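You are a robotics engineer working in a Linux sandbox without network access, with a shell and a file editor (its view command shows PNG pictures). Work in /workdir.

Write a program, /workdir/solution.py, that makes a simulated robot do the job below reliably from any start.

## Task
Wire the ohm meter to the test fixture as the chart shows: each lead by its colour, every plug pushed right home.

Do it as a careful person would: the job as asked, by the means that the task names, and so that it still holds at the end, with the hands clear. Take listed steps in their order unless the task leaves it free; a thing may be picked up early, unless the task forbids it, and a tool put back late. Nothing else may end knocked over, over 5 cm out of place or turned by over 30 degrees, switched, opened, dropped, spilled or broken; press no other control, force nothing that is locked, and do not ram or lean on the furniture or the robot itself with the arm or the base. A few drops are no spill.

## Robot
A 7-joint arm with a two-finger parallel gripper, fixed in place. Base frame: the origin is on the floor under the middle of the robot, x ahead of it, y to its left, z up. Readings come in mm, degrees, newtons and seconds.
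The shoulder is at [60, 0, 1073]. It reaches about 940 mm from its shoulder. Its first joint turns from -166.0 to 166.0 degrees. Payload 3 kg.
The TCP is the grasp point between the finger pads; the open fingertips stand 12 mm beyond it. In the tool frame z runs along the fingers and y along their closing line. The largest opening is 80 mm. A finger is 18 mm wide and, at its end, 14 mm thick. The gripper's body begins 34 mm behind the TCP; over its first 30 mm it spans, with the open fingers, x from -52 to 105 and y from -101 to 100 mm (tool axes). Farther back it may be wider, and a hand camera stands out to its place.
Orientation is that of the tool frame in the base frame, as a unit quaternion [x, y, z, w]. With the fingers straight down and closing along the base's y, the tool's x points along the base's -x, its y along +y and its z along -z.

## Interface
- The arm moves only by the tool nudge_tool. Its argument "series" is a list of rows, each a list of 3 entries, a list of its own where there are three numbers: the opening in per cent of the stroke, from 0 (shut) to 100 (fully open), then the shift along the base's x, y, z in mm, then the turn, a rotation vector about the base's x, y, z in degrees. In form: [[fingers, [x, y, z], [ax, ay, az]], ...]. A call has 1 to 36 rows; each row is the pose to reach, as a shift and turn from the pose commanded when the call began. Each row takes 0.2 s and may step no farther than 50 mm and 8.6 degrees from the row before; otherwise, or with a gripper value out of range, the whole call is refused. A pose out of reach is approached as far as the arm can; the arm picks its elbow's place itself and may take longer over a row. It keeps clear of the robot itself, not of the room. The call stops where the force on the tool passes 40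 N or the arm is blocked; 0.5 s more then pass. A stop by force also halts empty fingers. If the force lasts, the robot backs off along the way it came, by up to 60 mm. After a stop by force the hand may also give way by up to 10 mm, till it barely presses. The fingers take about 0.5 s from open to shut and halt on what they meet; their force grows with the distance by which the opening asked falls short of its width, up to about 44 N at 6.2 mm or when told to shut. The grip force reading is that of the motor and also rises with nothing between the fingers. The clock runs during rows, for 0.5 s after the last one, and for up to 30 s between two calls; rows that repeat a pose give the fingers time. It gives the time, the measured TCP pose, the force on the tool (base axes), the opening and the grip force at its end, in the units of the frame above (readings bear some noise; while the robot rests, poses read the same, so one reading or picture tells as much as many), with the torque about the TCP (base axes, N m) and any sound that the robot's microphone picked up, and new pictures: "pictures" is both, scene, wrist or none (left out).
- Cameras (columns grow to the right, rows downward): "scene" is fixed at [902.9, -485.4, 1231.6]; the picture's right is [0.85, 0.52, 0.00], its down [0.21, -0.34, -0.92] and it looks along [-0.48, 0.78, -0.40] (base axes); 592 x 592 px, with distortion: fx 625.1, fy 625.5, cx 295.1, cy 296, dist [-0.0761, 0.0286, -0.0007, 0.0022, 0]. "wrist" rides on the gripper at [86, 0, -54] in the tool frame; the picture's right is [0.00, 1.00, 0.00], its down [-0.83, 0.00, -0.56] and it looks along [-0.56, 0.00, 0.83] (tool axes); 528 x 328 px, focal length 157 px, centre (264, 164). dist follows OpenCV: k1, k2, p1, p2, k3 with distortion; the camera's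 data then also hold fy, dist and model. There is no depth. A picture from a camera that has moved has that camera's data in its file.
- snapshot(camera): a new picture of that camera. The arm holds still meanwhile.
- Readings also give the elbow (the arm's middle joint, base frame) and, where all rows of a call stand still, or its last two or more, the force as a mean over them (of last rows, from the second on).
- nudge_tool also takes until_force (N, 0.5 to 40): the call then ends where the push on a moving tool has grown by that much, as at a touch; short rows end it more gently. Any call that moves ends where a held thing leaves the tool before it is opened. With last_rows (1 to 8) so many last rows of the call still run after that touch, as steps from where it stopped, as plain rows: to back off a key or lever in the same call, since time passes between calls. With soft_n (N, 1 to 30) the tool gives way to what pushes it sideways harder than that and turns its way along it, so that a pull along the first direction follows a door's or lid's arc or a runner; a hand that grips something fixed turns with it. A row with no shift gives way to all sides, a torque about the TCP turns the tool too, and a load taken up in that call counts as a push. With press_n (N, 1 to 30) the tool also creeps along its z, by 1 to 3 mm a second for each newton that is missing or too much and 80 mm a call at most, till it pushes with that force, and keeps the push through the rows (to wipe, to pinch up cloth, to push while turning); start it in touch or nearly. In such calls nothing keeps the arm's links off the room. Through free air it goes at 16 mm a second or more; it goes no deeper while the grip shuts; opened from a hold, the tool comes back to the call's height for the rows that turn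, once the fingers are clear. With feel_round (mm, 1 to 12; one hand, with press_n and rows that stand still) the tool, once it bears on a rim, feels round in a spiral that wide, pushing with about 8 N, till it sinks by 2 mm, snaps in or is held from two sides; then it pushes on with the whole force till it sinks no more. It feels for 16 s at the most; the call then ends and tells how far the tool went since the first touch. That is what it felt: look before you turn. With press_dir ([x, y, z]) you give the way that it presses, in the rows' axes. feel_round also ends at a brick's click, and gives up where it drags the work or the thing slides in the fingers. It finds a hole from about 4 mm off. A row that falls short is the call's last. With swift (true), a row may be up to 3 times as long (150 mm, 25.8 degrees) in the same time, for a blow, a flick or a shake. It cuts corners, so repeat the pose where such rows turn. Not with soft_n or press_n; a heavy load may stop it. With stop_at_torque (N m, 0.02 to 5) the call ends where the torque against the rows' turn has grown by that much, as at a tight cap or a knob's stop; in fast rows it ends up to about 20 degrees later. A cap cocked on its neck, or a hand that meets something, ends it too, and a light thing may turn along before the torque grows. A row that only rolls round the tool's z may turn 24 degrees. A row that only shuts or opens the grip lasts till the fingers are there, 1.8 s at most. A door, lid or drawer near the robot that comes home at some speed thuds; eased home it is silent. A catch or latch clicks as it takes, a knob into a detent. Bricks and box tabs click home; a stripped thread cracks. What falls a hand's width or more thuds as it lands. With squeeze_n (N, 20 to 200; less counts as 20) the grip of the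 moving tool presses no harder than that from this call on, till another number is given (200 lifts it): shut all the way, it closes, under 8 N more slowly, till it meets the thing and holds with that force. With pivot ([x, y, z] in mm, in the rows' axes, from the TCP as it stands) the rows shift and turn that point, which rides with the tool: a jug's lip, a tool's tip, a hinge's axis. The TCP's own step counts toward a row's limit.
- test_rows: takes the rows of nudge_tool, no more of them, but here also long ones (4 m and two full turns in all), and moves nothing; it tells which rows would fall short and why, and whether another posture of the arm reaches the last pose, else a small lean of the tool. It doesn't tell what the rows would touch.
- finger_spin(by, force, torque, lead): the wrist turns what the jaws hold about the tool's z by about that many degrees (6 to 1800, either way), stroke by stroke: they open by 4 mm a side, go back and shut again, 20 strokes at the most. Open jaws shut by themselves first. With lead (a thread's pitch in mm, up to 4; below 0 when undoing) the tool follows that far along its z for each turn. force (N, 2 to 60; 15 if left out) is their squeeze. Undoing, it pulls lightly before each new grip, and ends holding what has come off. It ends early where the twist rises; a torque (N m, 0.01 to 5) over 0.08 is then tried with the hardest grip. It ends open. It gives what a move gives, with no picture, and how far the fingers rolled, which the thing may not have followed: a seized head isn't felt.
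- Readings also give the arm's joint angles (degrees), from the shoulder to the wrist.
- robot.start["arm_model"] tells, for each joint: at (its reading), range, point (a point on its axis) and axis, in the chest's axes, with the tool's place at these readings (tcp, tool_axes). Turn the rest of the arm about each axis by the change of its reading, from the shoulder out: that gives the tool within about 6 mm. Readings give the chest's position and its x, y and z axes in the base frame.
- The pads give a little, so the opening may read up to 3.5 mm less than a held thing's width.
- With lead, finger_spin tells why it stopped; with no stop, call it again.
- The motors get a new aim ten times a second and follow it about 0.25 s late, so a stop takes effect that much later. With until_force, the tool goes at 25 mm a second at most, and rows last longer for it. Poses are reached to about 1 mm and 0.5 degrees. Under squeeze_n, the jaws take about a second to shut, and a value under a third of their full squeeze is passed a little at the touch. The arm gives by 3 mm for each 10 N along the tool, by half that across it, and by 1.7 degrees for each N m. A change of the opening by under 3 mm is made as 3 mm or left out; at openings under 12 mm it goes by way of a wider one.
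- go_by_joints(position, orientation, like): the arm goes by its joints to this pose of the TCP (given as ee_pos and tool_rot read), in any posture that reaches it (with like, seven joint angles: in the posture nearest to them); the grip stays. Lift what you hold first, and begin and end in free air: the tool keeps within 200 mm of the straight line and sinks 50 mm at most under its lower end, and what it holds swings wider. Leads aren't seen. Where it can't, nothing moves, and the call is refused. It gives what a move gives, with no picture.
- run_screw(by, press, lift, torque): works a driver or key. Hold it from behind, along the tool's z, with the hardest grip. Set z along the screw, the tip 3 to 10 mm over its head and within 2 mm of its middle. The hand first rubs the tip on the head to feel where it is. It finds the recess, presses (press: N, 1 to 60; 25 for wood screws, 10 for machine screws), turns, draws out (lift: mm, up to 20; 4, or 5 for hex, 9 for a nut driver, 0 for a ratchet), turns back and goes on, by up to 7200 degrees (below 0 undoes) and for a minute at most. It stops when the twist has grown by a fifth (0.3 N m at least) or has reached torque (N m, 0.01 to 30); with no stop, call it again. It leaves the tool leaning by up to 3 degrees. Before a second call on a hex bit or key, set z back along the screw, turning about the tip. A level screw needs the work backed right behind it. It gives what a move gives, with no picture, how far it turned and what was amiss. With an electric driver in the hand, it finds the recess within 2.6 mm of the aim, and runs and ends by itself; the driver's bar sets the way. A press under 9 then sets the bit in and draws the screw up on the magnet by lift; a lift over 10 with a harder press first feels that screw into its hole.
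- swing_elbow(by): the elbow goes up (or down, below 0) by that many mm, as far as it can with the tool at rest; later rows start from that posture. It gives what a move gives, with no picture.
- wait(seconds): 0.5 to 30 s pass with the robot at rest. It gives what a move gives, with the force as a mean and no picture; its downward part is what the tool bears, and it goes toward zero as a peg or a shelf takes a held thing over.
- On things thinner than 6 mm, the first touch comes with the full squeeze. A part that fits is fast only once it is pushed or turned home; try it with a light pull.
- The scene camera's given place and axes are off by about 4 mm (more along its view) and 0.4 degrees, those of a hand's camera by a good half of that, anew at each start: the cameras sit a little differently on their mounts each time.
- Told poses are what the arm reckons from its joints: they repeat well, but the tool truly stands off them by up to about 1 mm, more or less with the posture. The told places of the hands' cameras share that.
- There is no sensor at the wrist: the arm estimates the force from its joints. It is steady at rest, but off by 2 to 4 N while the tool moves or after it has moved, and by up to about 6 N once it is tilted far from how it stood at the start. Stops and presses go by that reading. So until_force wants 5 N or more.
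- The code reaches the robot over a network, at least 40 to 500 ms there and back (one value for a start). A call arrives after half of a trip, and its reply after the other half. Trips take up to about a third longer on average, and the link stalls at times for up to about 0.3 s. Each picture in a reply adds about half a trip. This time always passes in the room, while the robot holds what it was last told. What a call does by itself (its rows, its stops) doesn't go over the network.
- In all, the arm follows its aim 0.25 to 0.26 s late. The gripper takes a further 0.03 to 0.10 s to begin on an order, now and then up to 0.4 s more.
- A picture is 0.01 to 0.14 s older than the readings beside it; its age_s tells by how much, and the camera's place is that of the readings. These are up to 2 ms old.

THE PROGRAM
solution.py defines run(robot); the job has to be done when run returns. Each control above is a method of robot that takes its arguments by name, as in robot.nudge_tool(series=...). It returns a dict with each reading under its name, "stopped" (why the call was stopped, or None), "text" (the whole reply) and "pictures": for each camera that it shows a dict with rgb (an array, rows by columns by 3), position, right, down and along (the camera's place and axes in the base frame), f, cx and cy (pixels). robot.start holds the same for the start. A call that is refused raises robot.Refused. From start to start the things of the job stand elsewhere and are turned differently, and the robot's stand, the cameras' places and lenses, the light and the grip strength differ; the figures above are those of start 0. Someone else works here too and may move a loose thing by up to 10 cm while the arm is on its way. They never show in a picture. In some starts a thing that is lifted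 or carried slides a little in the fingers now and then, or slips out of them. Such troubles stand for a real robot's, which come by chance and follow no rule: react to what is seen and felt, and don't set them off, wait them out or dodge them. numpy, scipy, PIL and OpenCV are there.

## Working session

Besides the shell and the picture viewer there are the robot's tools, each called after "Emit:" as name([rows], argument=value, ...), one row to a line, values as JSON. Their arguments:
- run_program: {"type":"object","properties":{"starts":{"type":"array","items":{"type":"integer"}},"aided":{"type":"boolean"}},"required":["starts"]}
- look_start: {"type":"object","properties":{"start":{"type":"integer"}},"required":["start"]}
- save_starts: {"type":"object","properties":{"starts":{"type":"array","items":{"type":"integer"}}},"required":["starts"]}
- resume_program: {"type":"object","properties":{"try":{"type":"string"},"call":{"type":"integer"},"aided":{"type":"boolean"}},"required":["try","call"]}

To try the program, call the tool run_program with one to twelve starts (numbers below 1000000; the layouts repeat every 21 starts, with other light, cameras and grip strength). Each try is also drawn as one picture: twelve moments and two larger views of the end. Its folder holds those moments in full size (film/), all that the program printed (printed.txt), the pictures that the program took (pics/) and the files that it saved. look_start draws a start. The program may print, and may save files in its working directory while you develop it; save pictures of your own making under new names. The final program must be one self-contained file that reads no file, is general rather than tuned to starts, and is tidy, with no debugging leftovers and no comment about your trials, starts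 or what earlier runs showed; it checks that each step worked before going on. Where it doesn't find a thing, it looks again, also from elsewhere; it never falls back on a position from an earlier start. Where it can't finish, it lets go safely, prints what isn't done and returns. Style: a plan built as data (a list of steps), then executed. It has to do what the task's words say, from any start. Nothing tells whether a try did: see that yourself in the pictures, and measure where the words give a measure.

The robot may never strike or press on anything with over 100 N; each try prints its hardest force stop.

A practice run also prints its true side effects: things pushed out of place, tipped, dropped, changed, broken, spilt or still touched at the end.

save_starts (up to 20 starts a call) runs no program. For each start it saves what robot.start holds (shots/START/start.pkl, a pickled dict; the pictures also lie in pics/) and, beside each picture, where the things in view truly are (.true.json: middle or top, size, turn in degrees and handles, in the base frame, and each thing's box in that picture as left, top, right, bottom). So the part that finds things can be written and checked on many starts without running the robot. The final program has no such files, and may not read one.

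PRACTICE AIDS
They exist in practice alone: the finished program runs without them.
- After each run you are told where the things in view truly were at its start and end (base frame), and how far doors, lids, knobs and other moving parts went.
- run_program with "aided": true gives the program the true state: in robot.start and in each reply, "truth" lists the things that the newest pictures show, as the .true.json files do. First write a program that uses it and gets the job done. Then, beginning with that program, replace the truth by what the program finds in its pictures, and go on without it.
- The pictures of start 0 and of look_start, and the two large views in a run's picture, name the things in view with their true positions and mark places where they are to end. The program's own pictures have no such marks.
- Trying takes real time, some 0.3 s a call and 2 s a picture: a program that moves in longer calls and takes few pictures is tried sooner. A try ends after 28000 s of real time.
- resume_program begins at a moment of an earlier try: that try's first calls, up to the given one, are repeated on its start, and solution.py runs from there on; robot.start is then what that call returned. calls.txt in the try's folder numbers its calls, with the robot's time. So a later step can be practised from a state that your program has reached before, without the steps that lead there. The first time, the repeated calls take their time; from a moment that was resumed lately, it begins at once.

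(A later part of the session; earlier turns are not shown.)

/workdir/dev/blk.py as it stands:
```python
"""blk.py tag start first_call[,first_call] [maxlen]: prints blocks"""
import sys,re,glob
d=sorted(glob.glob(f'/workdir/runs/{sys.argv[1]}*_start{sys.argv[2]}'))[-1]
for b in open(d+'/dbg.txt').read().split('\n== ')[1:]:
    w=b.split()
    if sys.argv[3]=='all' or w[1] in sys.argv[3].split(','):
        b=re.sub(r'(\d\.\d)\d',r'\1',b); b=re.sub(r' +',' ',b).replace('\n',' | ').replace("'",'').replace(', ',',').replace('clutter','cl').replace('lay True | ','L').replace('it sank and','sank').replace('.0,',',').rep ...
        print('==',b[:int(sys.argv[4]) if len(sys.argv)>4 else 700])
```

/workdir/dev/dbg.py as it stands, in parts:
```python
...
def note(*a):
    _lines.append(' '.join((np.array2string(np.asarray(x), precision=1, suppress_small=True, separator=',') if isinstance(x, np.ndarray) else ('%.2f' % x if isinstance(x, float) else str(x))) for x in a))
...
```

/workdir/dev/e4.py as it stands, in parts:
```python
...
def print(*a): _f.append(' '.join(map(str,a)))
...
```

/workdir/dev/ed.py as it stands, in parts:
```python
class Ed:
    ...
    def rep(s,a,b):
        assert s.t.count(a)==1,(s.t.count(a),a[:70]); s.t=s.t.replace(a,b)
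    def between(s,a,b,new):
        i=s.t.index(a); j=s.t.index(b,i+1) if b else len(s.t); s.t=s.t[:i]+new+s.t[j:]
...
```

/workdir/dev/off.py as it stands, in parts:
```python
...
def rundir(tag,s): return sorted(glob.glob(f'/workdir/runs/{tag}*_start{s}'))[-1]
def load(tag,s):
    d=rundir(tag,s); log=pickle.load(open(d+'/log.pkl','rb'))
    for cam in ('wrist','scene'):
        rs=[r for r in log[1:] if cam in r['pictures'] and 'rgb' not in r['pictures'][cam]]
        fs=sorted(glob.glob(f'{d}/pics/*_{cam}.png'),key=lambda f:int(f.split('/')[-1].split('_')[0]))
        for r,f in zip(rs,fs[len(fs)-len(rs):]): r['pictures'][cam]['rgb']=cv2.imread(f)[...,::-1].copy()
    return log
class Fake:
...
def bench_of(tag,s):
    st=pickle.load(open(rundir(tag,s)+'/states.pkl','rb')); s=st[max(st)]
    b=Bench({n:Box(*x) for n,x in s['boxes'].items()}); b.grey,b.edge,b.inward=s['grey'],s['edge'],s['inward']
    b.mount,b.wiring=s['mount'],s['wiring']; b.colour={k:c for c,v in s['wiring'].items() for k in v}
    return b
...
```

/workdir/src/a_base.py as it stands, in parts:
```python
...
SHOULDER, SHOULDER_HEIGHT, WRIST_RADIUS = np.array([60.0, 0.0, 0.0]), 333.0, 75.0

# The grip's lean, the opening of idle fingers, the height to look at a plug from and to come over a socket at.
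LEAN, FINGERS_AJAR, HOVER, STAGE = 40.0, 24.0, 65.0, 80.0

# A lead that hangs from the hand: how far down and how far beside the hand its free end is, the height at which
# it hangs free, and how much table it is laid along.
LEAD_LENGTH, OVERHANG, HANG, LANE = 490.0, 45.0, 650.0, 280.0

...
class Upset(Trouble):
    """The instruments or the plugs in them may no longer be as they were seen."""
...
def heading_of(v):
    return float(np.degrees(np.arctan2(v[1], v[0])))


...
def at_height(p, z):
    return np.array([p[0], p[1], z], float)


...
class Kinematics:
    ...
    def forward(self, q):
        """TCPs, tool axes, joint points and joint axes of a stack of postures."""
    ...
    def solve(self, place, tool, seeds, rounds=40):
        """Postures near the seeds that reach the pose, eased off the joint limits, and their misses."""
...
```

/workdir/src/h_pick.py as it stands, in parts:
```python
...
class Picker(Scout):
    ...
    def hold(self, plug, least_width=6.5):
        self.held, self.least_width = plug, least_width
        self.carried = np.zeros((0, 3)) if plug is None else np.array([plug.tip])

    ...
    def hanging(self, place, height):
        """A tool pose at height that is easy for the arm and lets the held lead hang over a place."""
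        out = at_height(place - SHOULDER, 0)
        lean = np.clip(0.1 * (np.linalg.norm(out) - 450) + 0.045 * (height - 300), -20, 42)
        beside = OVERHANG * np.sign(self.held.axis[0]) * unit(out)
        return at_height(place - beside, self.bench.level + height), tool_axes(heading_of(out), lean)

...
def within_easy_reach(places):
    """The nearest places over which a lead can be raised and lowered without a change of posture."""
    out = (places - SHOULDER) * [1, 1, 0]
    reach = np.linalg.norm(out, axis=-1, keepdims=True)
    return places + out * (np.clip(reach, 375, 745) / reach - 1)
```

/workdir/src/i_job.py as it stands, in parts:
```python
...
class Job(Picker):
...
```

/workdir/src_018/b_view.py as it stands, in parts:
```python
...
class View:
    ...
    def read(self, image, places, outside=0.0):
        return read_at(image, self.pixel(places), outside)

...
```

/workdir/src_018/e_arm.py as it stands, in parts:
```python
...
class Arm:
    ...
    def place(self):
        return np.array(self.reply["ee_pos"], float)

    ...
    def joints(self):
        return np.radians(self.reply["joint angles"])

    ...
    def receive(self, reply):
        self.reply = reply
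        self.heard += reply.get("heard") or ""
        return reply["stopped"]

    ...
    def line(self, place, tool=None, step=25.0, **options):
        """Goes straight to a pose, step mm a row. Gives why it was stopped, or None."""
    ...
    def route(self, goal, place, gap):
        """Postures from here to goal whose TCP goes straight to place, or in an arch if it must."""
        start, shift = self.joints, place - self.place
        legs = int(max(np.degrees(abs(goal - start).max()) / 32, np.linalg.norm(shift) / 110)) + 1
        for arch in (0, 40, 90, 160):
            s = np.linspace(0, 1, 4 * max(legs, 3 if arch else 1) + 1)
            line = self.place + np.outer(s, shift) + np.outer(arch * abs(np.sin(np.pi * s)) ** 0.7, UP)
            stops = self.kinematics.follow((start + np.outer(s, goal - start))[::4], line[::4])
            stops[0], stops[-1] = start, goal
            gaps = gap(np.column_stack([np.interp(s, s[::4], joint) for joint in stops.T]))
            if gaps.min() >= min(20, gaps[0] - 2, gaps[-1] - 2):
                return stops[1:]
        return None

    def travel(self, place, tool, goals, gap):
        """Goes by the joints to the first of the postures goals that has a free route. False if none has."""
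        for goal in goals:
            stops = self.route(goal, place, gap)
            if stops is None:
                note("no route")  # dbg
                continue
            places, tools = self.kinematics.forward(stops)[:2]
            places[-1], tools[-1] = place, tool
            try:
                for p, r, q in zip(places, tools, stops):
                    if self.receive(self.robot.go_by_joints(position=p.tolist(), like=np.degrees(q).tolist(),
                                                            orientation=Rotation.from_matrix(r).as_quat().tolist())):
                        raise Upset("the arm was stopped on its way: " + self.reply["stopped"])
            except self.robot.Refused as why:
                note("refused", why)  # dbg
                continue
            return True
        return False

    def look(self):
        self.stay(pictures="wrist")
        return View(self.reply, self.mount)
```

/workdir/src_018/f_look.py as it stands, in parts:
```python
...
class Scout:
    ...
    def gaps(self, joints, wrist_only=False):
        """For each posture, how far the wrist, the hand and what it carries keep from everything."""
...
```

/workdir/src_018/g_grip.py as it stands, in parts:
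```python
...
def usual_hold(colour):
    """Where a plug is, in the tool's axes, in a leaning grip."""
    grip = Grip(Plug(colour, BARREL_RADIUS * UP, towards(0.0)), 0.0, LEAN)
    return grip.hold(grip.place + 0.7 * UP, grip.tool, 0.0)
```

```bash
cd /workdir && cat dev/dbg.py dev/x_wrap.py dev/t_arch.py dev/t_lift.py dev/story.py dev/mkres.py; ls dev
```

```text
import pickle, time
_lines, _log = [], []
def note(*a):
    _lines.append(' '.join((np.array2string(np.asarray(x), precision=1, suppress_small=True, separator=',') if isinstance(x, np.ndarray) else ('%.2f' % x if isinstance(x, float) else str(x))) for x in a))
def in_hand(job):
    arm = job.arm
    guess = usual_hold(job.held.colour).moved(arm.tool, arm.place)
    T = [t for t in arm.reply.get('truth', []) if t['name'] == job.held.colour + ' plug']
    if not T: return ''
    t = min(T, key=lambda t: np.linalg.norm(np.array(t['centre']) - guess.middle))
    e = np.array(t['centre']) + UP - guess.middle - 4 * guess.axis
    own = np.degrees(np.arccos(min(1, abs(guess.axis[2]))))
    return 'T(ax%.0f tilt%.0f)' % (e @ guess.axis, min(t['tilt'], 180 - t['tilt']) - own)
def true_height(job, socket):
    p = job.bench.socket(socket)
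    T = [t for t in job.arm.reply.get('truth', []) if 'plug' in t['name'] and np.linalg.norm((np.array(t['centre']) - p)[:2]) < 9]
    return 'T%.0f' % (T[0]['centre'][2] - 806.2) if T else 'T?'
def on_table(job, plug):
    T = [t for t in job.arm.reply.get('truth', []) if t['name'] == plug.colour + ' plug']
    if not T: return ''
    t = min(T, key=lambda t: np.linalg.norm(np.array(t['centre']) - plug.middle))
    return 'T(ax%.0f)' % ((np.array(t['centre']) - plug.middle) @ plug.axis - 4)
def save_state(job):
    b = job.bench
    _states[SPY.calls] = dict(boxes={n: (x.middle.copy(), x.heading) for n, x in b.boxes.items()}, seated=dict(b.seated), grey=b.grey, edge=b.edge, inward=b.inward,
        mount=job.arm.mount, opening=job.arm.opening, wiring=job.wiring, snapped=set(job.snapped))
def restore(job, st):
    b = job.bench = Bench({n: Box(*x) for n, x in st['boxes'].items()})
    b.seated, b.grey, b.edge, b.inward = dict(st['seated']), st['grey'], st['edge'], st['inward']
    job.arm.mount, job.arm.opening, job.wiring = st['mount'], st['opening'], st['wiring']
    job.snapped = set(st.get('snapped', st['seated']))
_states = {}
PATIENCE = 1250.0
def uv(job, p):
    b = job.bench
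    return 'u%.0f d%.0f e%.0f h%.0f' % ((p.middle - b.middle) @ towards(b.heading - 90), b.from_boxes(p.middle), b.inside_edge(p.middle), wrap(p.heading - b.heading))
class Spy:
    def __init__(self, robot):
        self._r, self.calls, self.start, self.Refused = robot, 0, robot.start, robot.Refused
        self.last = robot.start
    def __getattr__(self, name):
        f = getattr(self._r, name)
        def g(**k):
            r = f(**k); self.calls += 1; self.last = r
            if r.get('pictures'):
                _log.append({**r, 'call': self.calls, 'pictures': {c: {a: b for a, b in p.items() if a != 'rgb'} for c, p in r['pictures'].items()}})
                _lines.append('#%d' % len(_log))
            if (r.get('stopped') and 'as much as was asked' not in r['stopped'] and 'it sank and bears' not in r['stopped']) or (r.get('heard') and r['heard'] != 'snap'):
                note('   [%d t=%.0f]' % (self.calls, r['time']), name, (r.get('stopped') or '')[:110], r.get('heard') or '', np.array(r['contact_force']))
            return r
        return g
_run = run
def run(robot):
    global SPY
    SPY = Spy(robot)
    try:
        (resume if robot.start['time'] > 0 else _run)(SPY)
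    except Exception:
        import traceback
        note(traceback.format_exc()); print(traceback.format_exc()[-200:])
    finally:
        note('end: calls', SPY.calls, 'time', SPY.last['time'], 'cpu', time.process_time())
        import re; open('dbg.txt', 'w').write(re.sub(r'\n(#\d+)', r' \1', '\n'.join(_lines)) + '\n')
        pickle.dump(_states, open('states.pkl', 'wb'))
        pickle.dump([robot.start] + _log, open('log.pkl', 'wb'))
def resume(robot):
    job = Job(robot); arm = job.arm
    restore(job, STATE); bench = job.bench
    colour = next(c for c in COLOURS if len(job.open_sockets(c)) == 1)
    job.take_plug(job.plugs_in(colour, [job.table_view(440)]), LEANING_GRIPS); job.look_at_hold()
    free = job.open_sockets(colour); first = next(s for s in job.wiring[colour] if s not in free)
    def uf(p): return '(%d,%d,%d)' % ((p - bench.middle) @ towards(bench.heading - 90), -(p - bench.middle) @ towards(bench.heading), p[2] - 740)
    old = arm.receive; busy = []
    def receive(reply):
        r = old(reply)
        if not busy:
            busy.append(1); arm.stay(pictures="both"); busy.clear()
            ax = arm.tool @ job.held.axis
            note(uf(arm.place), 'facing %.0f' % wrap(heading_of(np.cross(arm.tool[:, 1], UP)) - bench.heading), 'ytilt %.2f' % arm.tool[2, 1], 'pin', ax @ bench.boxes['meter'].axes, np.degrees(arm.joints).round())
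        return r
    arm.receive = receive
    job.carry_to(free[0], bench.socket(first), first, 400)
exec(open('/workdir/dev/off.py').read())
for s in (2,6,15,17):
    log=load('021',s); j=Job(Fake(log[0])); b=j.bench=bench_of('021',s); j.held=usual_hold('red'); K=j.arm.kinematics
    if s==2: print(np.degrees(K.limits).round().tolist())
    print(s,'robot at',round(b.right_of(SHOULDER)),round(-(SHOULDER-b.middle)@towards(b.heading)))
    for sock,first in ((('meter',2),('fixture',3)),(('fixture',3),('meter',2)),(('meter',0),('fixture',1)),(('fixture',4),('meter',3))):
        A=j.approaches(sock,j.held)
        for swing,q0 in A[:2]:
            start,end=b.socket(first),b.socket(sock); q=q0[None]; out=[]
            for share,behind,h,lean in ((1,20,160,35),(0.55,25,260,25),(0.15,25,390,20),(0.25,-90,400,20),(0.3,-110,150,20)):
                p=start+share*(end-start)+behind*towards(b.heading)+h*UP
                q,m=K.solve(p,tool_axes(b.heading+swing,lean),q); out.append('%.0f/%.0f'%(m[0],np.degrees(K.margins(q).min())))
            print(' ',sock[0][0],sock[1],swing,np.degrees(q0).round().astype(int),' '.join(out),np.degrees(q[0]).round().astype(int))
exec(open('/workdir/dev/off.py').read())
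for s,n in ((7,24),(5,24),(15,None),(7,27+1),(13,None)):
    log=load('021',s); j=Job(Fake(log[0])); b=j.bench=bench_of('021',s); j.hold(usual_hold('red')); K=j.arm.kinematics; arm=j.arm; arm.opening=0
    txt=open(rundir('021',s)+'/dbg.txt').read()
    import re
    for m in re.finditer(r'width \S+ #(\d+)\nslide.*\nlanding.*\n(refused)?',txt):
        r=dict(log[int(m[1])]); arm.reply=r
        if np.linalg.norm((arm.place-SHOULDER)[:2])>520: continue
        p=at_height(arm.place,b.level+270); q,miss=K.solve(p,arm.tool,[arm.joints]); q0=arm.joints
        r['ee_pos']=p; r['joint angles']=np.degrees(q[0])
        foot=within_easy_reach(p); easy=np.radians([heading_of(foot - SHOULDER), 20, 0, 110, 0, 40, 0]); P,T=j.hanging(foot,270)
        g,_=K.solve(P,T,[easy]); st=arm.route(g[0],P,j.gaps)
        print(s,m[1],m[2],'r',round(np.linalg.norm((p-SHOULDER)[:2])),'hover',np.degrees(q0).round().astype(int),'top',np.degrees(q[0]).round().astype(int),'goal',np.degrees(g[0]).round().astype(int),len(st))
    if s==5: pass
log=load('021',17); j=Job(Fake(log[0])); b=j.bench=bench_of('021',17); arm=j.arm; K=arm.kinematics; arm.reply=log[39]; arm.opening=24
views=[b.prepare(View(log[n],b.mount)) for n in (37,38,39)]; j.wiring=b.wiring
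found=j.plugs_in('blue',views); g=j.best_grip(*found[0],LEANING_GRIPS); print(np.degrees(arm.joints).round(),np.degrees(g.posture).round(),arm.place,g.place)
goal,m=K.solve(g.place+HOVER*UP,g.tool,[g.posture]); print(np.degrees(goal).round(),m,j.gaps(goal),j.gaps(arm.joints[None]))
s=np.linspace(0,1,13); line=arm.place+np.outer(s,g.place+HOVER*UP-arm.place); Q=K.follow(arm.joints+np.outer(s,goal[0]-arm.joints),line); print(j.gaps(Q), np.linalg.norm(K.forward(Q)[0]-line,axis=1))
print([(round(c),np.degrees(q).round()) for c,q in j.postures(g.place,g.tool)])
"""story.py tag: one line a run"""
import sys,glob,re
for d in sorted(glob.glob(f'/workdir/runs/{sys.argv[1]}_start*'),key=lambda d:int(d.split('start')[1])):
    T={int(l.split()[0]):float(l.split()[1]) for l in open(d+'/calls.txt') if l.split()[0].isdigit()}
    out=[]
    for b in open(d+'/dbg.txt').read().split('\n== ')[1:]:
        h=b.split()
        if h[0]=='check': continue
        k='+' if 'SNAP' in b else 'L' if 'landing' in b and 'TROUBLE' not in b else '-'
        if 'TROUBLE' in b: k='!'+re.search(r'TROUBLE (.*)',b)[1].replace(h[0],'').replace('the ','').replace(' ','')[:14]
        n=len(re.findall(r'\nenter',b))
        out.append('%s%s%s%s'%({'black':'K'}.get(h[0],h[0][0].upper()),h[1],k,'(e%d)'%n if n>2 else ''))
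    print(d.split('start')[1]+':',' '.join(out))
"""mkres.py tag start call file: builds a solution that resumes with the state of that call"""
import sys,pickle,glob,subprocess,numpy as np
d=sorted(glob.glob(f'/workdir/runs/{sys.argv[1]}*_start{sys.argv[2]}'))[-1]
st=pickle.load(open(d+'/states.pkl','rb'))[int(sys.argv[3])]
open('/workdir/dev/_state.py','w').write('import pickle\nSTATE = pickle.loads(%r)\n'%pickle.dumps(st))
subprocess.run(['python3','/workdir/dev/build.py','/workdir/dev/_state.py']+sys.argv[4:])
_state.py
blk.py
brief.py
build.py
crop.py
dbg.py
e1.py
e2.py
e3.py
e4.py
e5.py
ed.py
ends.py
hand.py
helpers.py
kin.py
lib.py
mkres.py
off.py
pics.py
r_survey.py
scenes.py
sheet.py
stand.pkl
stand_views.pkl
starts.py
story.py
t_again.py
t_arch.py
t_boxes.py
t_chart.py
t_chart0.py
t_enter.py
t_grip.py
t_hand.py
t_hang.py
t_land.py
t_landed.py
t_lay.py
t_lift.py
t_moved.py
t_phantom.py
t_plugs.py
t_reach.py
t_seat.py
t_stand.py
t_stand2.py
t_stand3.py
t_sym.py
t_tilt.py
t_tilt2.py
track.py
util.py
x_drag.py
x_hang.py
x_probe.py
x_set.py
x_wrap.py
zoom.py
zoomhand.py
```

```bash
cd /workdir && python3 dev/story.py 021; grep -h -B3 -A3 "refused" runs/021_start*/dbg.txt | cut -c1-260 | head -50; python3 dev/t_lift.py 2>&1 | head -30; cat dev/off.py
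```

```text
1: B34+ B84+ K117+ K161+ Y195- G207+ G250+ R282- Y294+ Y337+ R367- R379L R410+ R454+
2: B36+(e3) B87!plugdidnotgoho(e3) B156- B170+ B204+ Y235+ Y281+ K311+ K356+ R386- G398- R408- R418L R449+ R497+ G545- G557L
3: B36+ B83!plugdidnotgoho(e3) B155- B169+ B203!plugdidnotgoho(e3) B273- B287+(e5) B355- B359!leadslippedout B396- Y408+ Y453+ K498+(e3) K553+(e3)
4: B33+ B76+ Y108+ Y153+ K186+(e3) K240- K244+ K275+ R306+ R351+(e3) G389- G401- G411!thereisnowayto G432- G443!thereisnoroomt G457- G469!fingersdidnotg G484- G497L G528+(e3) G584+
5: B35+ B78+ Y111!thereisnowayto Y142- K154+ K196+ G226+(e3) G281- G285+ G316+ R342- Y354- Y364L Y396+ Y442+ R472- R484L R514+
6: B45+(e3) B116!plugdidnotgoho(e7) B206- B209+ B239!plugdidnotgoho(e3) B307- B320+(e3) B381- B396!plugdidnotgoho(e6) B476+
7: B35+ B84+ Y124!thereisnowayto Y155+ Y204+ K240+ K288+ R321+ R365+ G398+ G444+
13: B44+ B87+ Y120+ Y164+ K194+ K239+ R270+ R330+ G359- G371- G381L G411+ G452+
14: B35+ B83+ Y113+(e3) Y166!plugdidnotgoho(e3) Y234- Y247+ Y278+ K308+ K352+(e3) R393+(e3) R467+ G499- G511- G521!leadiscaught G540- G551!armwasstoppedo
15: Y35+ Y81+ B112+(e4) B191+ K224+ K268+(e10) R348!thereisnowayto R382+ R429+ G456+ G506+
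17: K35+ K84!plugdidnotgoho(e5) K162+ Y190+ Y241+ B273!thereisnowayto B288!thereisnowayto B299- R309- G319- B329!thereisnowayto B342- B352L B377+ B423+ R454- R466L R496+ R537+
18: B34+ B77+ Y109+(e3) Y161+(e3) K202+ K248+ G283- R295- G305- G315L G343+ G389+ R420- R432L R461+ R505+
width 11.10 #54
slide 1.70 T(ax1 tilt0)
carry ('meter', 1) 0 wound 0.00
refused it found no way there; nothing moved #55
slide 1.50 T(ax2 tilt2)
enter 0 0 5.14 [ -0.1,  0.4,-10.6]
push 0.36 1.20 SNAP
--
width 10.70 #68
slide 0.70 T(ax0 tilt0)
carry ('meter', 0) 0 wound 0.00
refused it found no way there; nothing moved #69
slide 0.50 T(ax1 tilt1)
enter 0 0 4.24 [ -0.7, -0.1,-10.7]
push 0.06 2.10 SNAP
--
width 10.70 #47
slide 0.30 T(ax-0 tilt-1)
landing u60 d171 e82 h-90 f206 ('meter', 0) 1.23
refused it found no way there; nothing moved
TROUBLE there is no way to lift the red lead
== red 382 #48 #49 #50
found [('u-108 d131 e105 h24', 0.04)] [((40.0, 0, 0), 15)] #51
--
width 10.90 #56
slide 0.90 T(ax2 tilt-1)
carry ('fixture', 1) 0 wound 0.00
refused it found no way there; nothing moved #57
slide 0.30 T(ax1 tilt3)
enter 0 0 5.82 [-0.2, 0.8,-5.8]
push -0.12 0.40 SNAP
--
width 10.90 #66
slide 0.10 T(ax2 tilt0)
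carry ('fixture', 2) -6 wound 0.00
refused it found no way there; nothing moved #67
slide -0.50 T(ax-1 tilt-0)
enter 0 0 7.52 [-0.2,-0.3,-7.5]
push -0.52 22.90 SNAP
--
take (0, 0, -12) clutter 0.00 high 0.11
width 10.40
landing u120 d152 e104 h90 f174 None 0.87
refused it found no way there; nothing moved
TROUBLE there is no way to lift the green lead
== green 432 #60 #61 #62
found [('u131 d72 e184 h113', 0.05), ('u115 d34 e222 h112', 0.05)] []
--
width 11.00 #24
slide -0.70 T(ax-0 tilt0)
7 24 refused r 449 hover [ 92  36 -55 130  68  77  16] top [116 -10 -78 132  28  70  52] goal [ 49 -20   0 149   0  52   0] 3
7 29 None r 443 hover [ 81  32 -40 124  47  74  10] top [ 90   6 -51 123  29  87  29] goal [ 51 -20   0 149   0  53   0] 2
7 39 None r 441 hover [ 15  45  63 128 -68  86  -9] top [ -9  23  93 127 -48  92 -27] goal [ 65 -21   0 150   0  53   0] 3
7 59 None r 516 hover [ 74  21 -12 136 115  27  38] top [ 70  -8  -8 145  68  22  85] goal [ 62 -11   0 142   0  43   0] 3
5 14 None r 456 hover [ 34  29  -7 117 -12  71 -16] top [ 35  11  -8 113 -13  94 -20] goal [ 21 -19   0 148   0  51   0] 2
5 24 refused r 446 hover [-29  44  68 154  24  -1  74] top [-87  26 132 154  35  30  86] goal [ 53 -20   0 149   0  53   0] 5
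5 32 None r 459 hover [ 37  41  47 115 -42  83   2] top [ 27  20  60 112 -28  99 -10] goal [ 74 -18   0 148   0  51   0] 2
5 62 None r 462 hover [ 64  27  16 123 -37  68 -19] top [ 61   7  21 120 -28  86 -32] goal [ 71 -18   0 148   0  51   0] 2
5 76 None r 507 hover [123  24 -36 137 136  25  43] top [ 96  -9  -6 148  74   5  98] goal [ 82 -12   0 143   0  45   0] 4
15 14 None r 435 hover [ 41  17   6 141  59  46  32] top [ 40 -10   4 142  45  65  54] goal [ 58 -21   0 150   0  54   0] 2
7 24 refused r 449 hover [ 92  36 -55 130  68  77  16] top [116 -10 -78 132  28  70  52] goal [ 49 -20   0 149   0  52   0] 3
7 29 None r 443 hover [ 81  32 -40 124  47  74  10] top [ 90   6 -51 123  29  87  29] goal [ 51 -20   0 149   0  53   0] 2
7 39 None r 441 hover [ 15  45  63 128 -68  86  -9] top [ -9  23  93 127 -48  92 -27] goal [ 65 -21   0 150   0  53   0] 3
7 59 None r 516 hover [ 74  21 -12 136 115  27  38] top [ 70  -8  -8 145  68  22  85] goal [ 62 -11   0 142   0  43   0] 3
[ 77.  44. -62. 108.  34.  67. -46.] [ 39.  77. -30.  51.  -8.  72. -64.] [598.  206.8 901.3] [768.2 202.2 754.6]
[[ 38.  66. -23.  58. -16.  74. -63.]] [0.] [8.9] [111.6]
[111.5 101.4  92.8  93.7  80.3  66.3  52.6  40.3  29.3  19.5  10.9   6.5   8.9] [0. 0. 0. 0. 0. 0. 0. 0. 0. 0. 0. 0. 0.]
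[(11, array([ 39.,  77., -30.,  51.,  -8.,  72., -64.])), (15, array([ 24.,  73.,   1.,  50., -39.,  77., -54.])), (23, array([ 10.,  78.,  34.,  47., -71.,  88., -48.]))]
import sys,glob,pickle,time
src=''.join(open(f).read() for f in sorted(glob.glob('/workdir/src/*.py')))
def note(*a): pass
def keep(*a): pass
exec(src)
np.set_printoptions(precision=1,suppress=True,linewidth=200)
def rundir(tag,s): return sorted(glob.glob(f'/workdir/runs/{tag}*_start{s}'))[-1]
def load(tag,s):
    d=rundir(tag,s); log=pickle.load(open(d+'/log.pkl','rb'))
    for cam in ('wrist','scene'):
        rs=[r for r in log[1:] if cam in r['pictures'] and 'rgb' not in r['pictures'][cam]]
        fs=sorted(glob.glob(f'{d}/pics/*_{cam}.png'),key=lambda f:int(f.split('/')[-1].split('_')[0]))
        for r,f in zip(rs,fs[len(fs)-len(rs):]): r['pictures'][cam]['rgb']=cv2.imread(f)[...,::-1].copy()
    return log
class Fake:
    def __init__(s,start): s.start=start
def replay_survey(log):
    """rebuilds the bench from a survey log whose last pictures are: 4 box views, 3 table views, chart"""
    sc=Scout(Fake(log[0])); L=log[1:]; boxes={}
    while len(boxes)<2:
        boxes={**find_rows(View(L.pop(0),np.zeros(6)),795),**boxes}
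    sc.bench=Bench(boxes)
    for name in boxes:
        for k in range(2): sc.measure(View(L.pop(0),sc.arm.mount),[name])
    views=[sc.bench.prepare(View(L.pop(0),sc.arm.mount)) for _ in range(3)]
    sc.bench.find_edge(views)
    return sc,views,L
def topdown(bench,views,scale=0.8,z=4):
    sheet=Sheet(bench.spot(0,110,z),bench.heading-90,600,200,scale); P=sheet.places()
    d=np.array([np.linalg.norm(P-v.place,axis=-1)+1e4*~v.shows(P) for v in views]); im=np.array([v.read(v.rgb,P) for v in views])
    im=np.take_along_axis(im,d.argmin(0)[None,...,None],0)[0]
    return sheet,np.ascontiguousarray((np.clip(im,0,1)*255).astype(np.uint8))
def bench_of(tag,s):
    st=pickle.load(open(rundir(tag,s)+'/states.pkl','rb')); s=st[max(st)]
    b=Bench({n:Box(*x) for n,x in s['boxes'].items()}); b.grey,b.edge,b.inward=s['grey'],s['edge'],s['inward']
    b.mount,b.wiring=s['mount'],s['wiring']; b.colour={k:c for c,v in s['wiring'].items() for k in v}
    return b
def events(tag,s,pattern):
    """(picture number, match) for each log line that matches"""
    import re
    n=0
    for line in open(rundir(tag,s)+'/dbg.txt'):
        m=re.match(pattern,line.strip())
        if m: yield n,m
        p=re.findall(r'#(\d+)',line)
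        if p: n=int(p[-1])
def sheet_of(tiles,cols,name='view/a.png'):
    while len(tiles)%cols: tiles.append(tiles[0]*0)
    cv2.imwrite('/workdir/'+name,np.vstack([np.hstack(tiles[i:i+cols]) for i in range(0,len(tiles),cols)])[...,::-1])
```

```bash
cd /workdir && cat > dev/t_lift2.py <<'EOF'
exec(open('/workdir/dev/off.py').read())
import re
for s in (7,5,15,4):
    log=load('021',s); j=Job(Fake(log[0])); b=j.bench=bench_of('021',s); j.hold(usual_hold('red')); K=j.arm.kinematics; arm=j.arm; arm.opening=0
    if s==7: print(np.degrees(K.limits).round().tolist())
    txt=open(rundir('021',s)+'/dbg.txt').read()
    for m in re.finditer(r'width \S+ #(\d+)\nslide.*\nlanding.*\n(refused)',txt):
        r=dict(log[int(m[1])]); arm.reply=r
        p=at_height(arm.place,b.level+270); q=arm.joints[None]
        for h in np.linspace(0,1,6): q,miss=K.solve(arm.place+h*(p-arm.place),arm.tool,q)
        r['ee_pos']=p; r['joint angles']=np.degrees(q[0])
        foot=within_easy_reach(p); easy=np.radians([heading_of(foot - SHOULDER), 20, 0, 110, 0, 40, 0]); P,T=j.hanging(foot,270)
        g,_=K.solve(P,T,[easy]); st=arm.route(g[0],P,j.gaps)
        print(s,m[1],'r',round(np.linalg.norm((p-SHOULDER)[:2])),'top',np.degrees(q[0]).round().astype(int)); print(np.degrees(st).round().astype(int))
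EOF
python3 dev/t_lift2.py; for s in 7 5 15; do grep -n "refused" runs/021_start$s/calls.txt | head -3; done; sed -n 1,3p runs/021_start7/calls.txt; awk '$1>=138 && $1<=146' runs/021_start7/calls.txt | cut -c1-330
```

```text
[[-164.0, 164.0], [-99.0, 99.0], [-164.0, 164.0], [6.0, 174.0], [-164.0, 164.0], [-33.0, 179.0], [-209.0, 119.0]]
7 24 r 449 top [128  18 -96 130  49  85  35]
[[109  -4 -75 132  37  77  27]
 [ 88 -10 -49 136  24  69  18]
 [ 68 -15 -25 142  12  60   9]
 [ 49 -20   0 149   0  52   0]]
5 24 r 446 top [-87  26 132 154  35  30  86]
[[-74  36 113 154  28  35  69]
 [-31   7  79 149  21  39  52]
 [ 10 -30  48 152  14  44  34]
 [ 28 -23  27 150   7  48  17]
 [ 53 -20   0 149   0  53   0]]
15 47 r 536 top [ -25   36   90  141  -83   14 -138]
[[ -37   18  107  143  -67   19 -111]
 [  11  -17   67  144  -50   25  -83]
 [  37  -10   41  143  -33   30  -55]
 [  56   -9   20  142  -17   36  -28]
 [  74   -8    0  140    0   41    0]]
1 1.4 s nudge_tool
2 2.8 s go_by_joints
3 4.2 s go_by_joints
138 272.3 s go_by_joints
139 273.4 s go_by_joints
140 274.4 s go_by_joints
141 275.7 s go_by_joints
142 276.5 s nudge_tool
143 278.0 s nudge_tool
144 279.4 s nudge_tool
145 282.4 s nudge_tool
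146 283.1 s nudge_tool
```

```bash
cd /workdir && cat dev/t_landed.py; python3 dev/t_landed.py 021 | cut -c1-150
```

```text
import glob,re,sys
for d in sorted(glob.glob(f'/workdir/runs/{sys.argv[1]}_start*'),key=lambda d:int(d.split('start')[1])):
    B=open(d+'/dbg.txt').read().split('\n== ')[1:]; out=[]
    for a,b in zip(B,B[1:]):
        m=re.search(r"landing u(\S+) d(\S+) e\S+ h(\S+) f\S+ \('(\w)\w+', (\d)",a); f=re.search(r"found \[\('u(\S+) d(\S+) e\S+ h(\S+)'.*\] \[(.?)",b)
        if m and f and 'SNAP' in a and a.split()[0]==b.split()[0]:
            out.append('%s,%s,%s%s%s>%+d,%+d,%+d%s'%(m[1],m[2],m[3],m[4],m[5],int(f[1])-int(m[1]),int(f[2])-int(m[2]),(int(f[3])-int(m[3])+180)%360-180,'' if f[4]=='(' else 'X'))
    print(d.split('start')[1]+':',' '.join(out))
1: -380,194,90m2>+3,-5,+17 -340,190,90m3>+1,-13,+27 -160,153,90f2>+7,-32,+21 -240,153,90f0>-2,-44,-1 -220,153,90f1>-2,-8,+67
2: 440,226,-90f3>+0,-8,-19 -380,218,90m2>+79,-24,+105 320,216,-90f0>+3,-20,-33 -60,164,90f4>-15,-22,+38 60,171,-90m0>-29,-21,+32
3: 440,259,-90f3>-4,-20,-25 -420,232,90m2>+72,-36,+91 160,157,-105m2>-99,+39,-173X 320,176,-90f0>+1,-21,-23 -80,154,90f4>-11,-29,+32
4: 440,267,-90f3>-6,-23,-33 320,192,-90f0>+1,-17,-30 -60,147,90f4>-10,-28,+33X 200,156,-90m3>-10,-4,-31 -180,147,90f1>-6,-16,+41 400,250,-90f2>-42,-50
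5: 440,240,-90f3>+2,-14,+7 -60,163,90f4>-16,-11,+50 -140,163,90f2>+20,-41,+37X 400,190,-90f2>-15,-9,-28 140,151,-90m1>-29,-13,+31
6: 440,228,-90f3>-17,-22,-9 -340,192,105m2>+86,-10,+72
7: -400,228,90m2>+0,-9,+13 320,190,-90f0>+14,-4,-22 -360,200,90m3>+0,-10,+23 -180,152,90f1>-2,-14,+37 -140,152,90f2>+8,-29,+28
13: 440,223,-90f3>-11,-18,-16 260,186,-105f0>+3,-22,-21 -60,158,90f4>-6,-26,+37 -180,158,90f1>+5,-8,+46 400,204,-90f2>-33,-41,+19
14: 440,271,-90f3>-4,-22,-30 320,183,-90f0>+4,-20,-23 120,166,-90m1>-32,-15,-112 -60,149,90f4>-10,-23,+36 60,176,-90m0>-20,-27,-33
15: 320,192,-90f0>+7,-20,-31 440,241,-90f3>-3,-18,-18 -60,153,90f4>-22,-3,+29 60,171,-90m0>-25,-25,-39 220,156,-90m4>+29,-18,-39
17: -360,206,90m3>+1,-15,+35 -220,161,90f0>+7,-41,+2 -100,161,90f3>+37,-19,+31 60,153,-90m0>+9,-18,+9
18: 440,266,-90f3>-2,-20,-30 320,175,-90f0>-6,-26,-19 -80,151,90f4>-1,-12,+38 400,205,-90f2>+1,+1,-67 360,210,-90f1>+4,+3,-29
```

```bash
cd /workdir && grep -c "slipped\|left the tool\|leaves" runs/01[34]_start*/dbg.txt runs/021_start*/dbg.txt | grep -v ":0"; grep -h -B4 "slipped" runs/01[34]_start*/dbg.txt runs/021_start*/dbg.txt | cut -c1-170 | head -50; grep -h "close" runs/01[34]_start*/dbg.txt runs/021_start*/dbg.txt | awk '{for(i=1;i<=NF;i++) if($i=="moved" && $(i+1)>15) print}' | head
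```

```text
runs/013_start7/dbg.txt:1
runs/014_start15/dbg.txt:1
runs/021_start14/dbg.txt:2
runs/021_start3/dbg.txt:1
close u92 d168 e76 h53 0.06 moved 2.70
take (0, 0, 16) clutter 148.07 high 0.97 width 10.40
spot [36.,60., 0.] -15 18.63
take (40.0, 0.0, 0.0) clutter 0.00 high 3.54 width 10.00 #148
TROUBLE the yellow plug slipped out of the fingers
--
found [('u61 d196 e52 h82', 0.04)] []
== blue 359
   [366 t=808] nudge_tool  pop [ 1. , 0.3,-1.8] #45
landing u420 d204 e160 h-90 f110 ('fixture', 3) 25.38
TROUBLE the blue lead slipped out of the fingers
```

```bash
cd /workdir && python3 dev/blk.py 021 3 287,355,359,396 220; echo; python3 dev/blk.py 021 14 521,551 220; grep -B6 "slipped" runs/013_start7/dbg.txt | cut -c1-200; cat dev/build.py
```

```text
== blue 287 |  [295 t=630] nudge_tool pop [ 0.9,-1.3,-1.6] #40 | landing u160 d157 e80 h-105 f190 (meter,2) 15.2 | carry (meter,2) 0 wound 0.0 #41 | slide 3.3 T(ax4 tilt6) | enter 0 0 0.8 [ 0.6,0.1,-0.9] | enter 10 0 0.5 [-
== blue 355 #44 | found [(u61 d196 e52 h82,0.0)] []
== blue 359 |  [366 t=808] nudge_tool pop [ 1. ,0.3,-1.8] #45 | landing u420 d204 e160 h-90 f110 (fixture,3) 25.3 | TROUBLE the blue lead slipped out of the fingers |  [374 t=836] nudge_tool thud,thud [ 0.3,0.1,-2.1] #46 | 
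== blue 396 #50 #51 #52 | found [] []

== green 521 | found [(u84 d89 e160 h114,0.0),(u71 d49 e199 h111,0.0)] [((0,0,-12),10),((0,24,-16),29)] #71 | close u83 d89 e160 h114 0.0 moved 0.4 | take (0,0,-12) cl 0.0 high 0.8 | width 10.9 | landing u80 d162 e86 h90 f1
== green 551 | found [(u72 d48 e200 h106,0.0)] [] #75 | cord u146 d74 e181 h97 (0,0,-7) | take (0,0,-7) cl 35.6 high 1.0 | width 2.7 | landing u160 d154 e102 h90 f174 None 0.8 |  [575 t=1278] go_by_joints the held thing lef
spot [ 36.,-12.,  0.] -15 12.70 #146
close u91 d166 e78 h53 0.04 moved 5.61 #147
close u92 d168 e76 h53 0.06 moved 2.70
take (0, 0, 16) clutter 148.07 high 0.97 width 10.40
spot [36.,60., 0.] -15 18.63
take (40.0, 0.0, 0.0) clutter 0.00 high 3.54 width 10.00 #148
TROUBLE the yellow plug slipped out of the fingers
"""build.py [final] [extra files]: concatenates src into solution.py"""
import sys,glob,re
final='final' in sys.argv[1:]
extra=[a for a in sys.argv[1:] if a!='final']
text=''.join(open(f).read() for f in sorted(glob.glob('/workdir/src/*.py'))+extra)
if final: text=''.join(l for l in text.splitlines(True) if not l.rstrip().endswith('# dbg')).rstrip()+'\n'
else: text+=open('/workdir/dev/dbg.py').read()
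compile(text,'solution.py','exec')
open('/workdir/solution.py','w').write(text)
print(len(text.splitlines()),'lines')
```

```bash
cd /workdir && ls runs/021_start3 runs/021_start3/film | head -40; awk '$1>=364 && $1<=378' runs/021_start3/calls.txt | tr '\n' ';'; python3 - <<'EOF'
exec(open('/workdir/dev/off.py').read())
log=load('021',3)
for n in range(44,53):
    r=log[n]; print(n,r['call'],r['time'],r['width'],np.array(r['ee_pos']),[(t['centre'],t['tilt']) for t in r.get('truth',[]) if t['name']=='blue plug'])
EOF
```

```text
runs/021_start3:
calls.txt
dbg.txt
film
film.png
log.pkl
pics
printed.txt
solution.py
states.pkl

runs/021_start3/film:
00_0s.png
01_36s.png
02_84s.png
03_144s.png
04_204s.png
05_320s.png
06_445s.png
07_698s.png
08_817s.png
09_957s.png
10_1178s.png
11_1357s.png
364 803.8 s nudge_tool;365 805.1 s nudge_tool;366 807.5 s nudge_tool;367 809.0 s nudge_tool;368 811.2 s nudge_tool;369 813.9 s nudge_tool;370 815.4 s go_by_joints;371 817.0 s go_by_joints;372 818.5 s go_by_joints;373 834.5 s nudge_tool;374 835.8 s nudge_tool;375 837.5 s nudge_tool;376 838.7 s go_by_joints;377 839.9 s go_by_joints;378 841.0 s go_by_joints;44 359 792.1 20.8 [482.4 330.  902.2] [([352.0, 345.0, 746.0], 90), ([376.0, 624.0, 806.0], 1)]
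45 367 809.0 5.9 [369.2 615.2 880.5] [([351.0, 346.0, 746.0], 90), ([386.0, 634.0, 859.0], 43)]
46 381 844.5 23.9 [365.5 612.9 929.2] [([350.0, 588.0, 782.0], 145), ([305.0, 665.0, 802.0], 83)]
47 386 854.0 23.9 [338.4 584.3 847. ] [([350.0, 588.0, 782.0], 145), ([305.0, 665.0, 802.0], 83)]
48 391 862.4 23.9 [543.4 447.2 929.4] [([350.0, 588.0, 782.0], 145), ([305.0, 665.0, 802.0], 83)]
49 395 871.6 23.9 [513.5 422.1 847.2] [([350.0, 588.0, 782.0], 145), ([305.0, 665.0, 802.0], 83)]
50 400 879.5 23.9 [567.9 245.2 902.2] [([350.0, 588.0, 782.0], 145), ([305.0, 665.0, 802.0], 83)]
51 404 884.2 23.9 [369.8 443.8 901.8] [([350.0, 588.0, 782.0], 145), ([305.0, 665.0, 802.0], 83)]
52 408 890.4 23.9 [171.7 641.5 901.6] [([350.0, 588.0, 782.0], 145), ([305.0, 665.0, 802.0], 83)]
```

```bash
cd /workdir && cp -r src src_021 && cat > /tmp/p1.py <<'EOF'
import sys
sys.path.insert(0,'/workdir/dev'); from ed import Ed
with Ed('a_base.py') as e:
    e.rep("LEAD_LENGTH, OVERHANG, HANG, LANE = 490.0, 45.0, 650.0, 280.0", "LEAD_LENGTH, OVERHANG, HANG, LANE = 490.0, 48.0, 650.0, 280.0")
    e.rep("""# The grip's lean, the opening of idle fingers, the height to look at a plug from and to come over a socket at.
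LEAN, FINGERS_AJAR, HOVER, STAGE = 40.0, 24.0, 65.0, 80.0
""", """# The grip's lean, the openings of idle and of empty shut fingers, and the heights to look at a plug from and to
# come over a socket at.
LEAN, FINGERS_AJAR, EMPTY, HOVER, STAGE = 40.0, 24.0, 1.0, 65.0, 80.0
""")
with Ed('e_arm.py') as e:
    e.rep("""            if gaps.min() >= min(20, gaps[0] - 2, gaps[-1] - 2):
""", """            at_ends = min(gaps[0], gaps[-1])
            if gaps.min() >= min(20, at_ends - 2 - 0.3 * abs(at_ends)):
""")
    e.between("    def travel(self, place, tool, goals, gap):", "    def look(self):", '''    def hop(self, place, tool, joints):
        """One leg of a route: by the joints or, where the robot finds no way so, straight. False if it falls short."""
        try:
            stopped = self.receive(self.robot.go_by_joints(position=place.tolist(), like=np.degrees(joints).tolist(),
                                                           orientation=Rotation.from_matrix(tool).as_quat().tolist()))
        except self.robot.Refused:
            note("refused", np.degrees(self.joints).round(), np.degrees(joints).round())  # dbg
            stopped = self.line(place, tool, step=15)
            note("  line", np.degrees(self.joints).round(), (stopped or "")[:50])  # dbg
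            if stopped and "force" not in stopped:
                return False
        if stopped:
            raise Upset("the arm was stopped on its way: " + stopped)
        return True

    def travel(self, place, tool, goals, gap):
        """Goes to the first of the postures goals that has a free route. False if none has."""
        for goal in goals:
            stops = self.route(goal, place, gap)
            if stops is None:
                note("no route")  # dbg
                continue
            places, tools = self.kinematics.forward(stops)[:2]
            places[-1], tools[-1] = place, tool
            if all(self.hop(*leg) for leg in zip(places, tools, stops)):
                return True
        return False

''')
EOF
cat dev/ed.py; python3 /tmp/p1.py; grep -n "def look" -B3 -A4 src/e_arm.py; grep -rh "short" runs/01[34]_start*/dbg.txt runs/021_start*/dbg.txt | cut -c1-200 | head -5
```

```text
class Ed:
    def __init__(s,p): s.p='/workdir/src/'+p; s.t=open(s.p).read()
    def rep(s,a,b):
        assert s.t.count(a)==1,(s.t.count(a),a[:70]); s.t=s.t.replace(a,b)
    def between(s,a,b,new):
        i=s.t.index(a); j=s.t.index(b,i+1) if b else len(s.t); s.t=s.t[:i]+new+s.t[j:]
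    def __enter__(s): return s
    def __exit__(s,e,*a):
        if e is None: open(s.p,'w').write(s.t)
112-                return True
113-        return False
114-
115:    def look(self):
116-        self.stay(pictures="wrist")
117-        return View(self.reply, self.mount)
118-
119-
```

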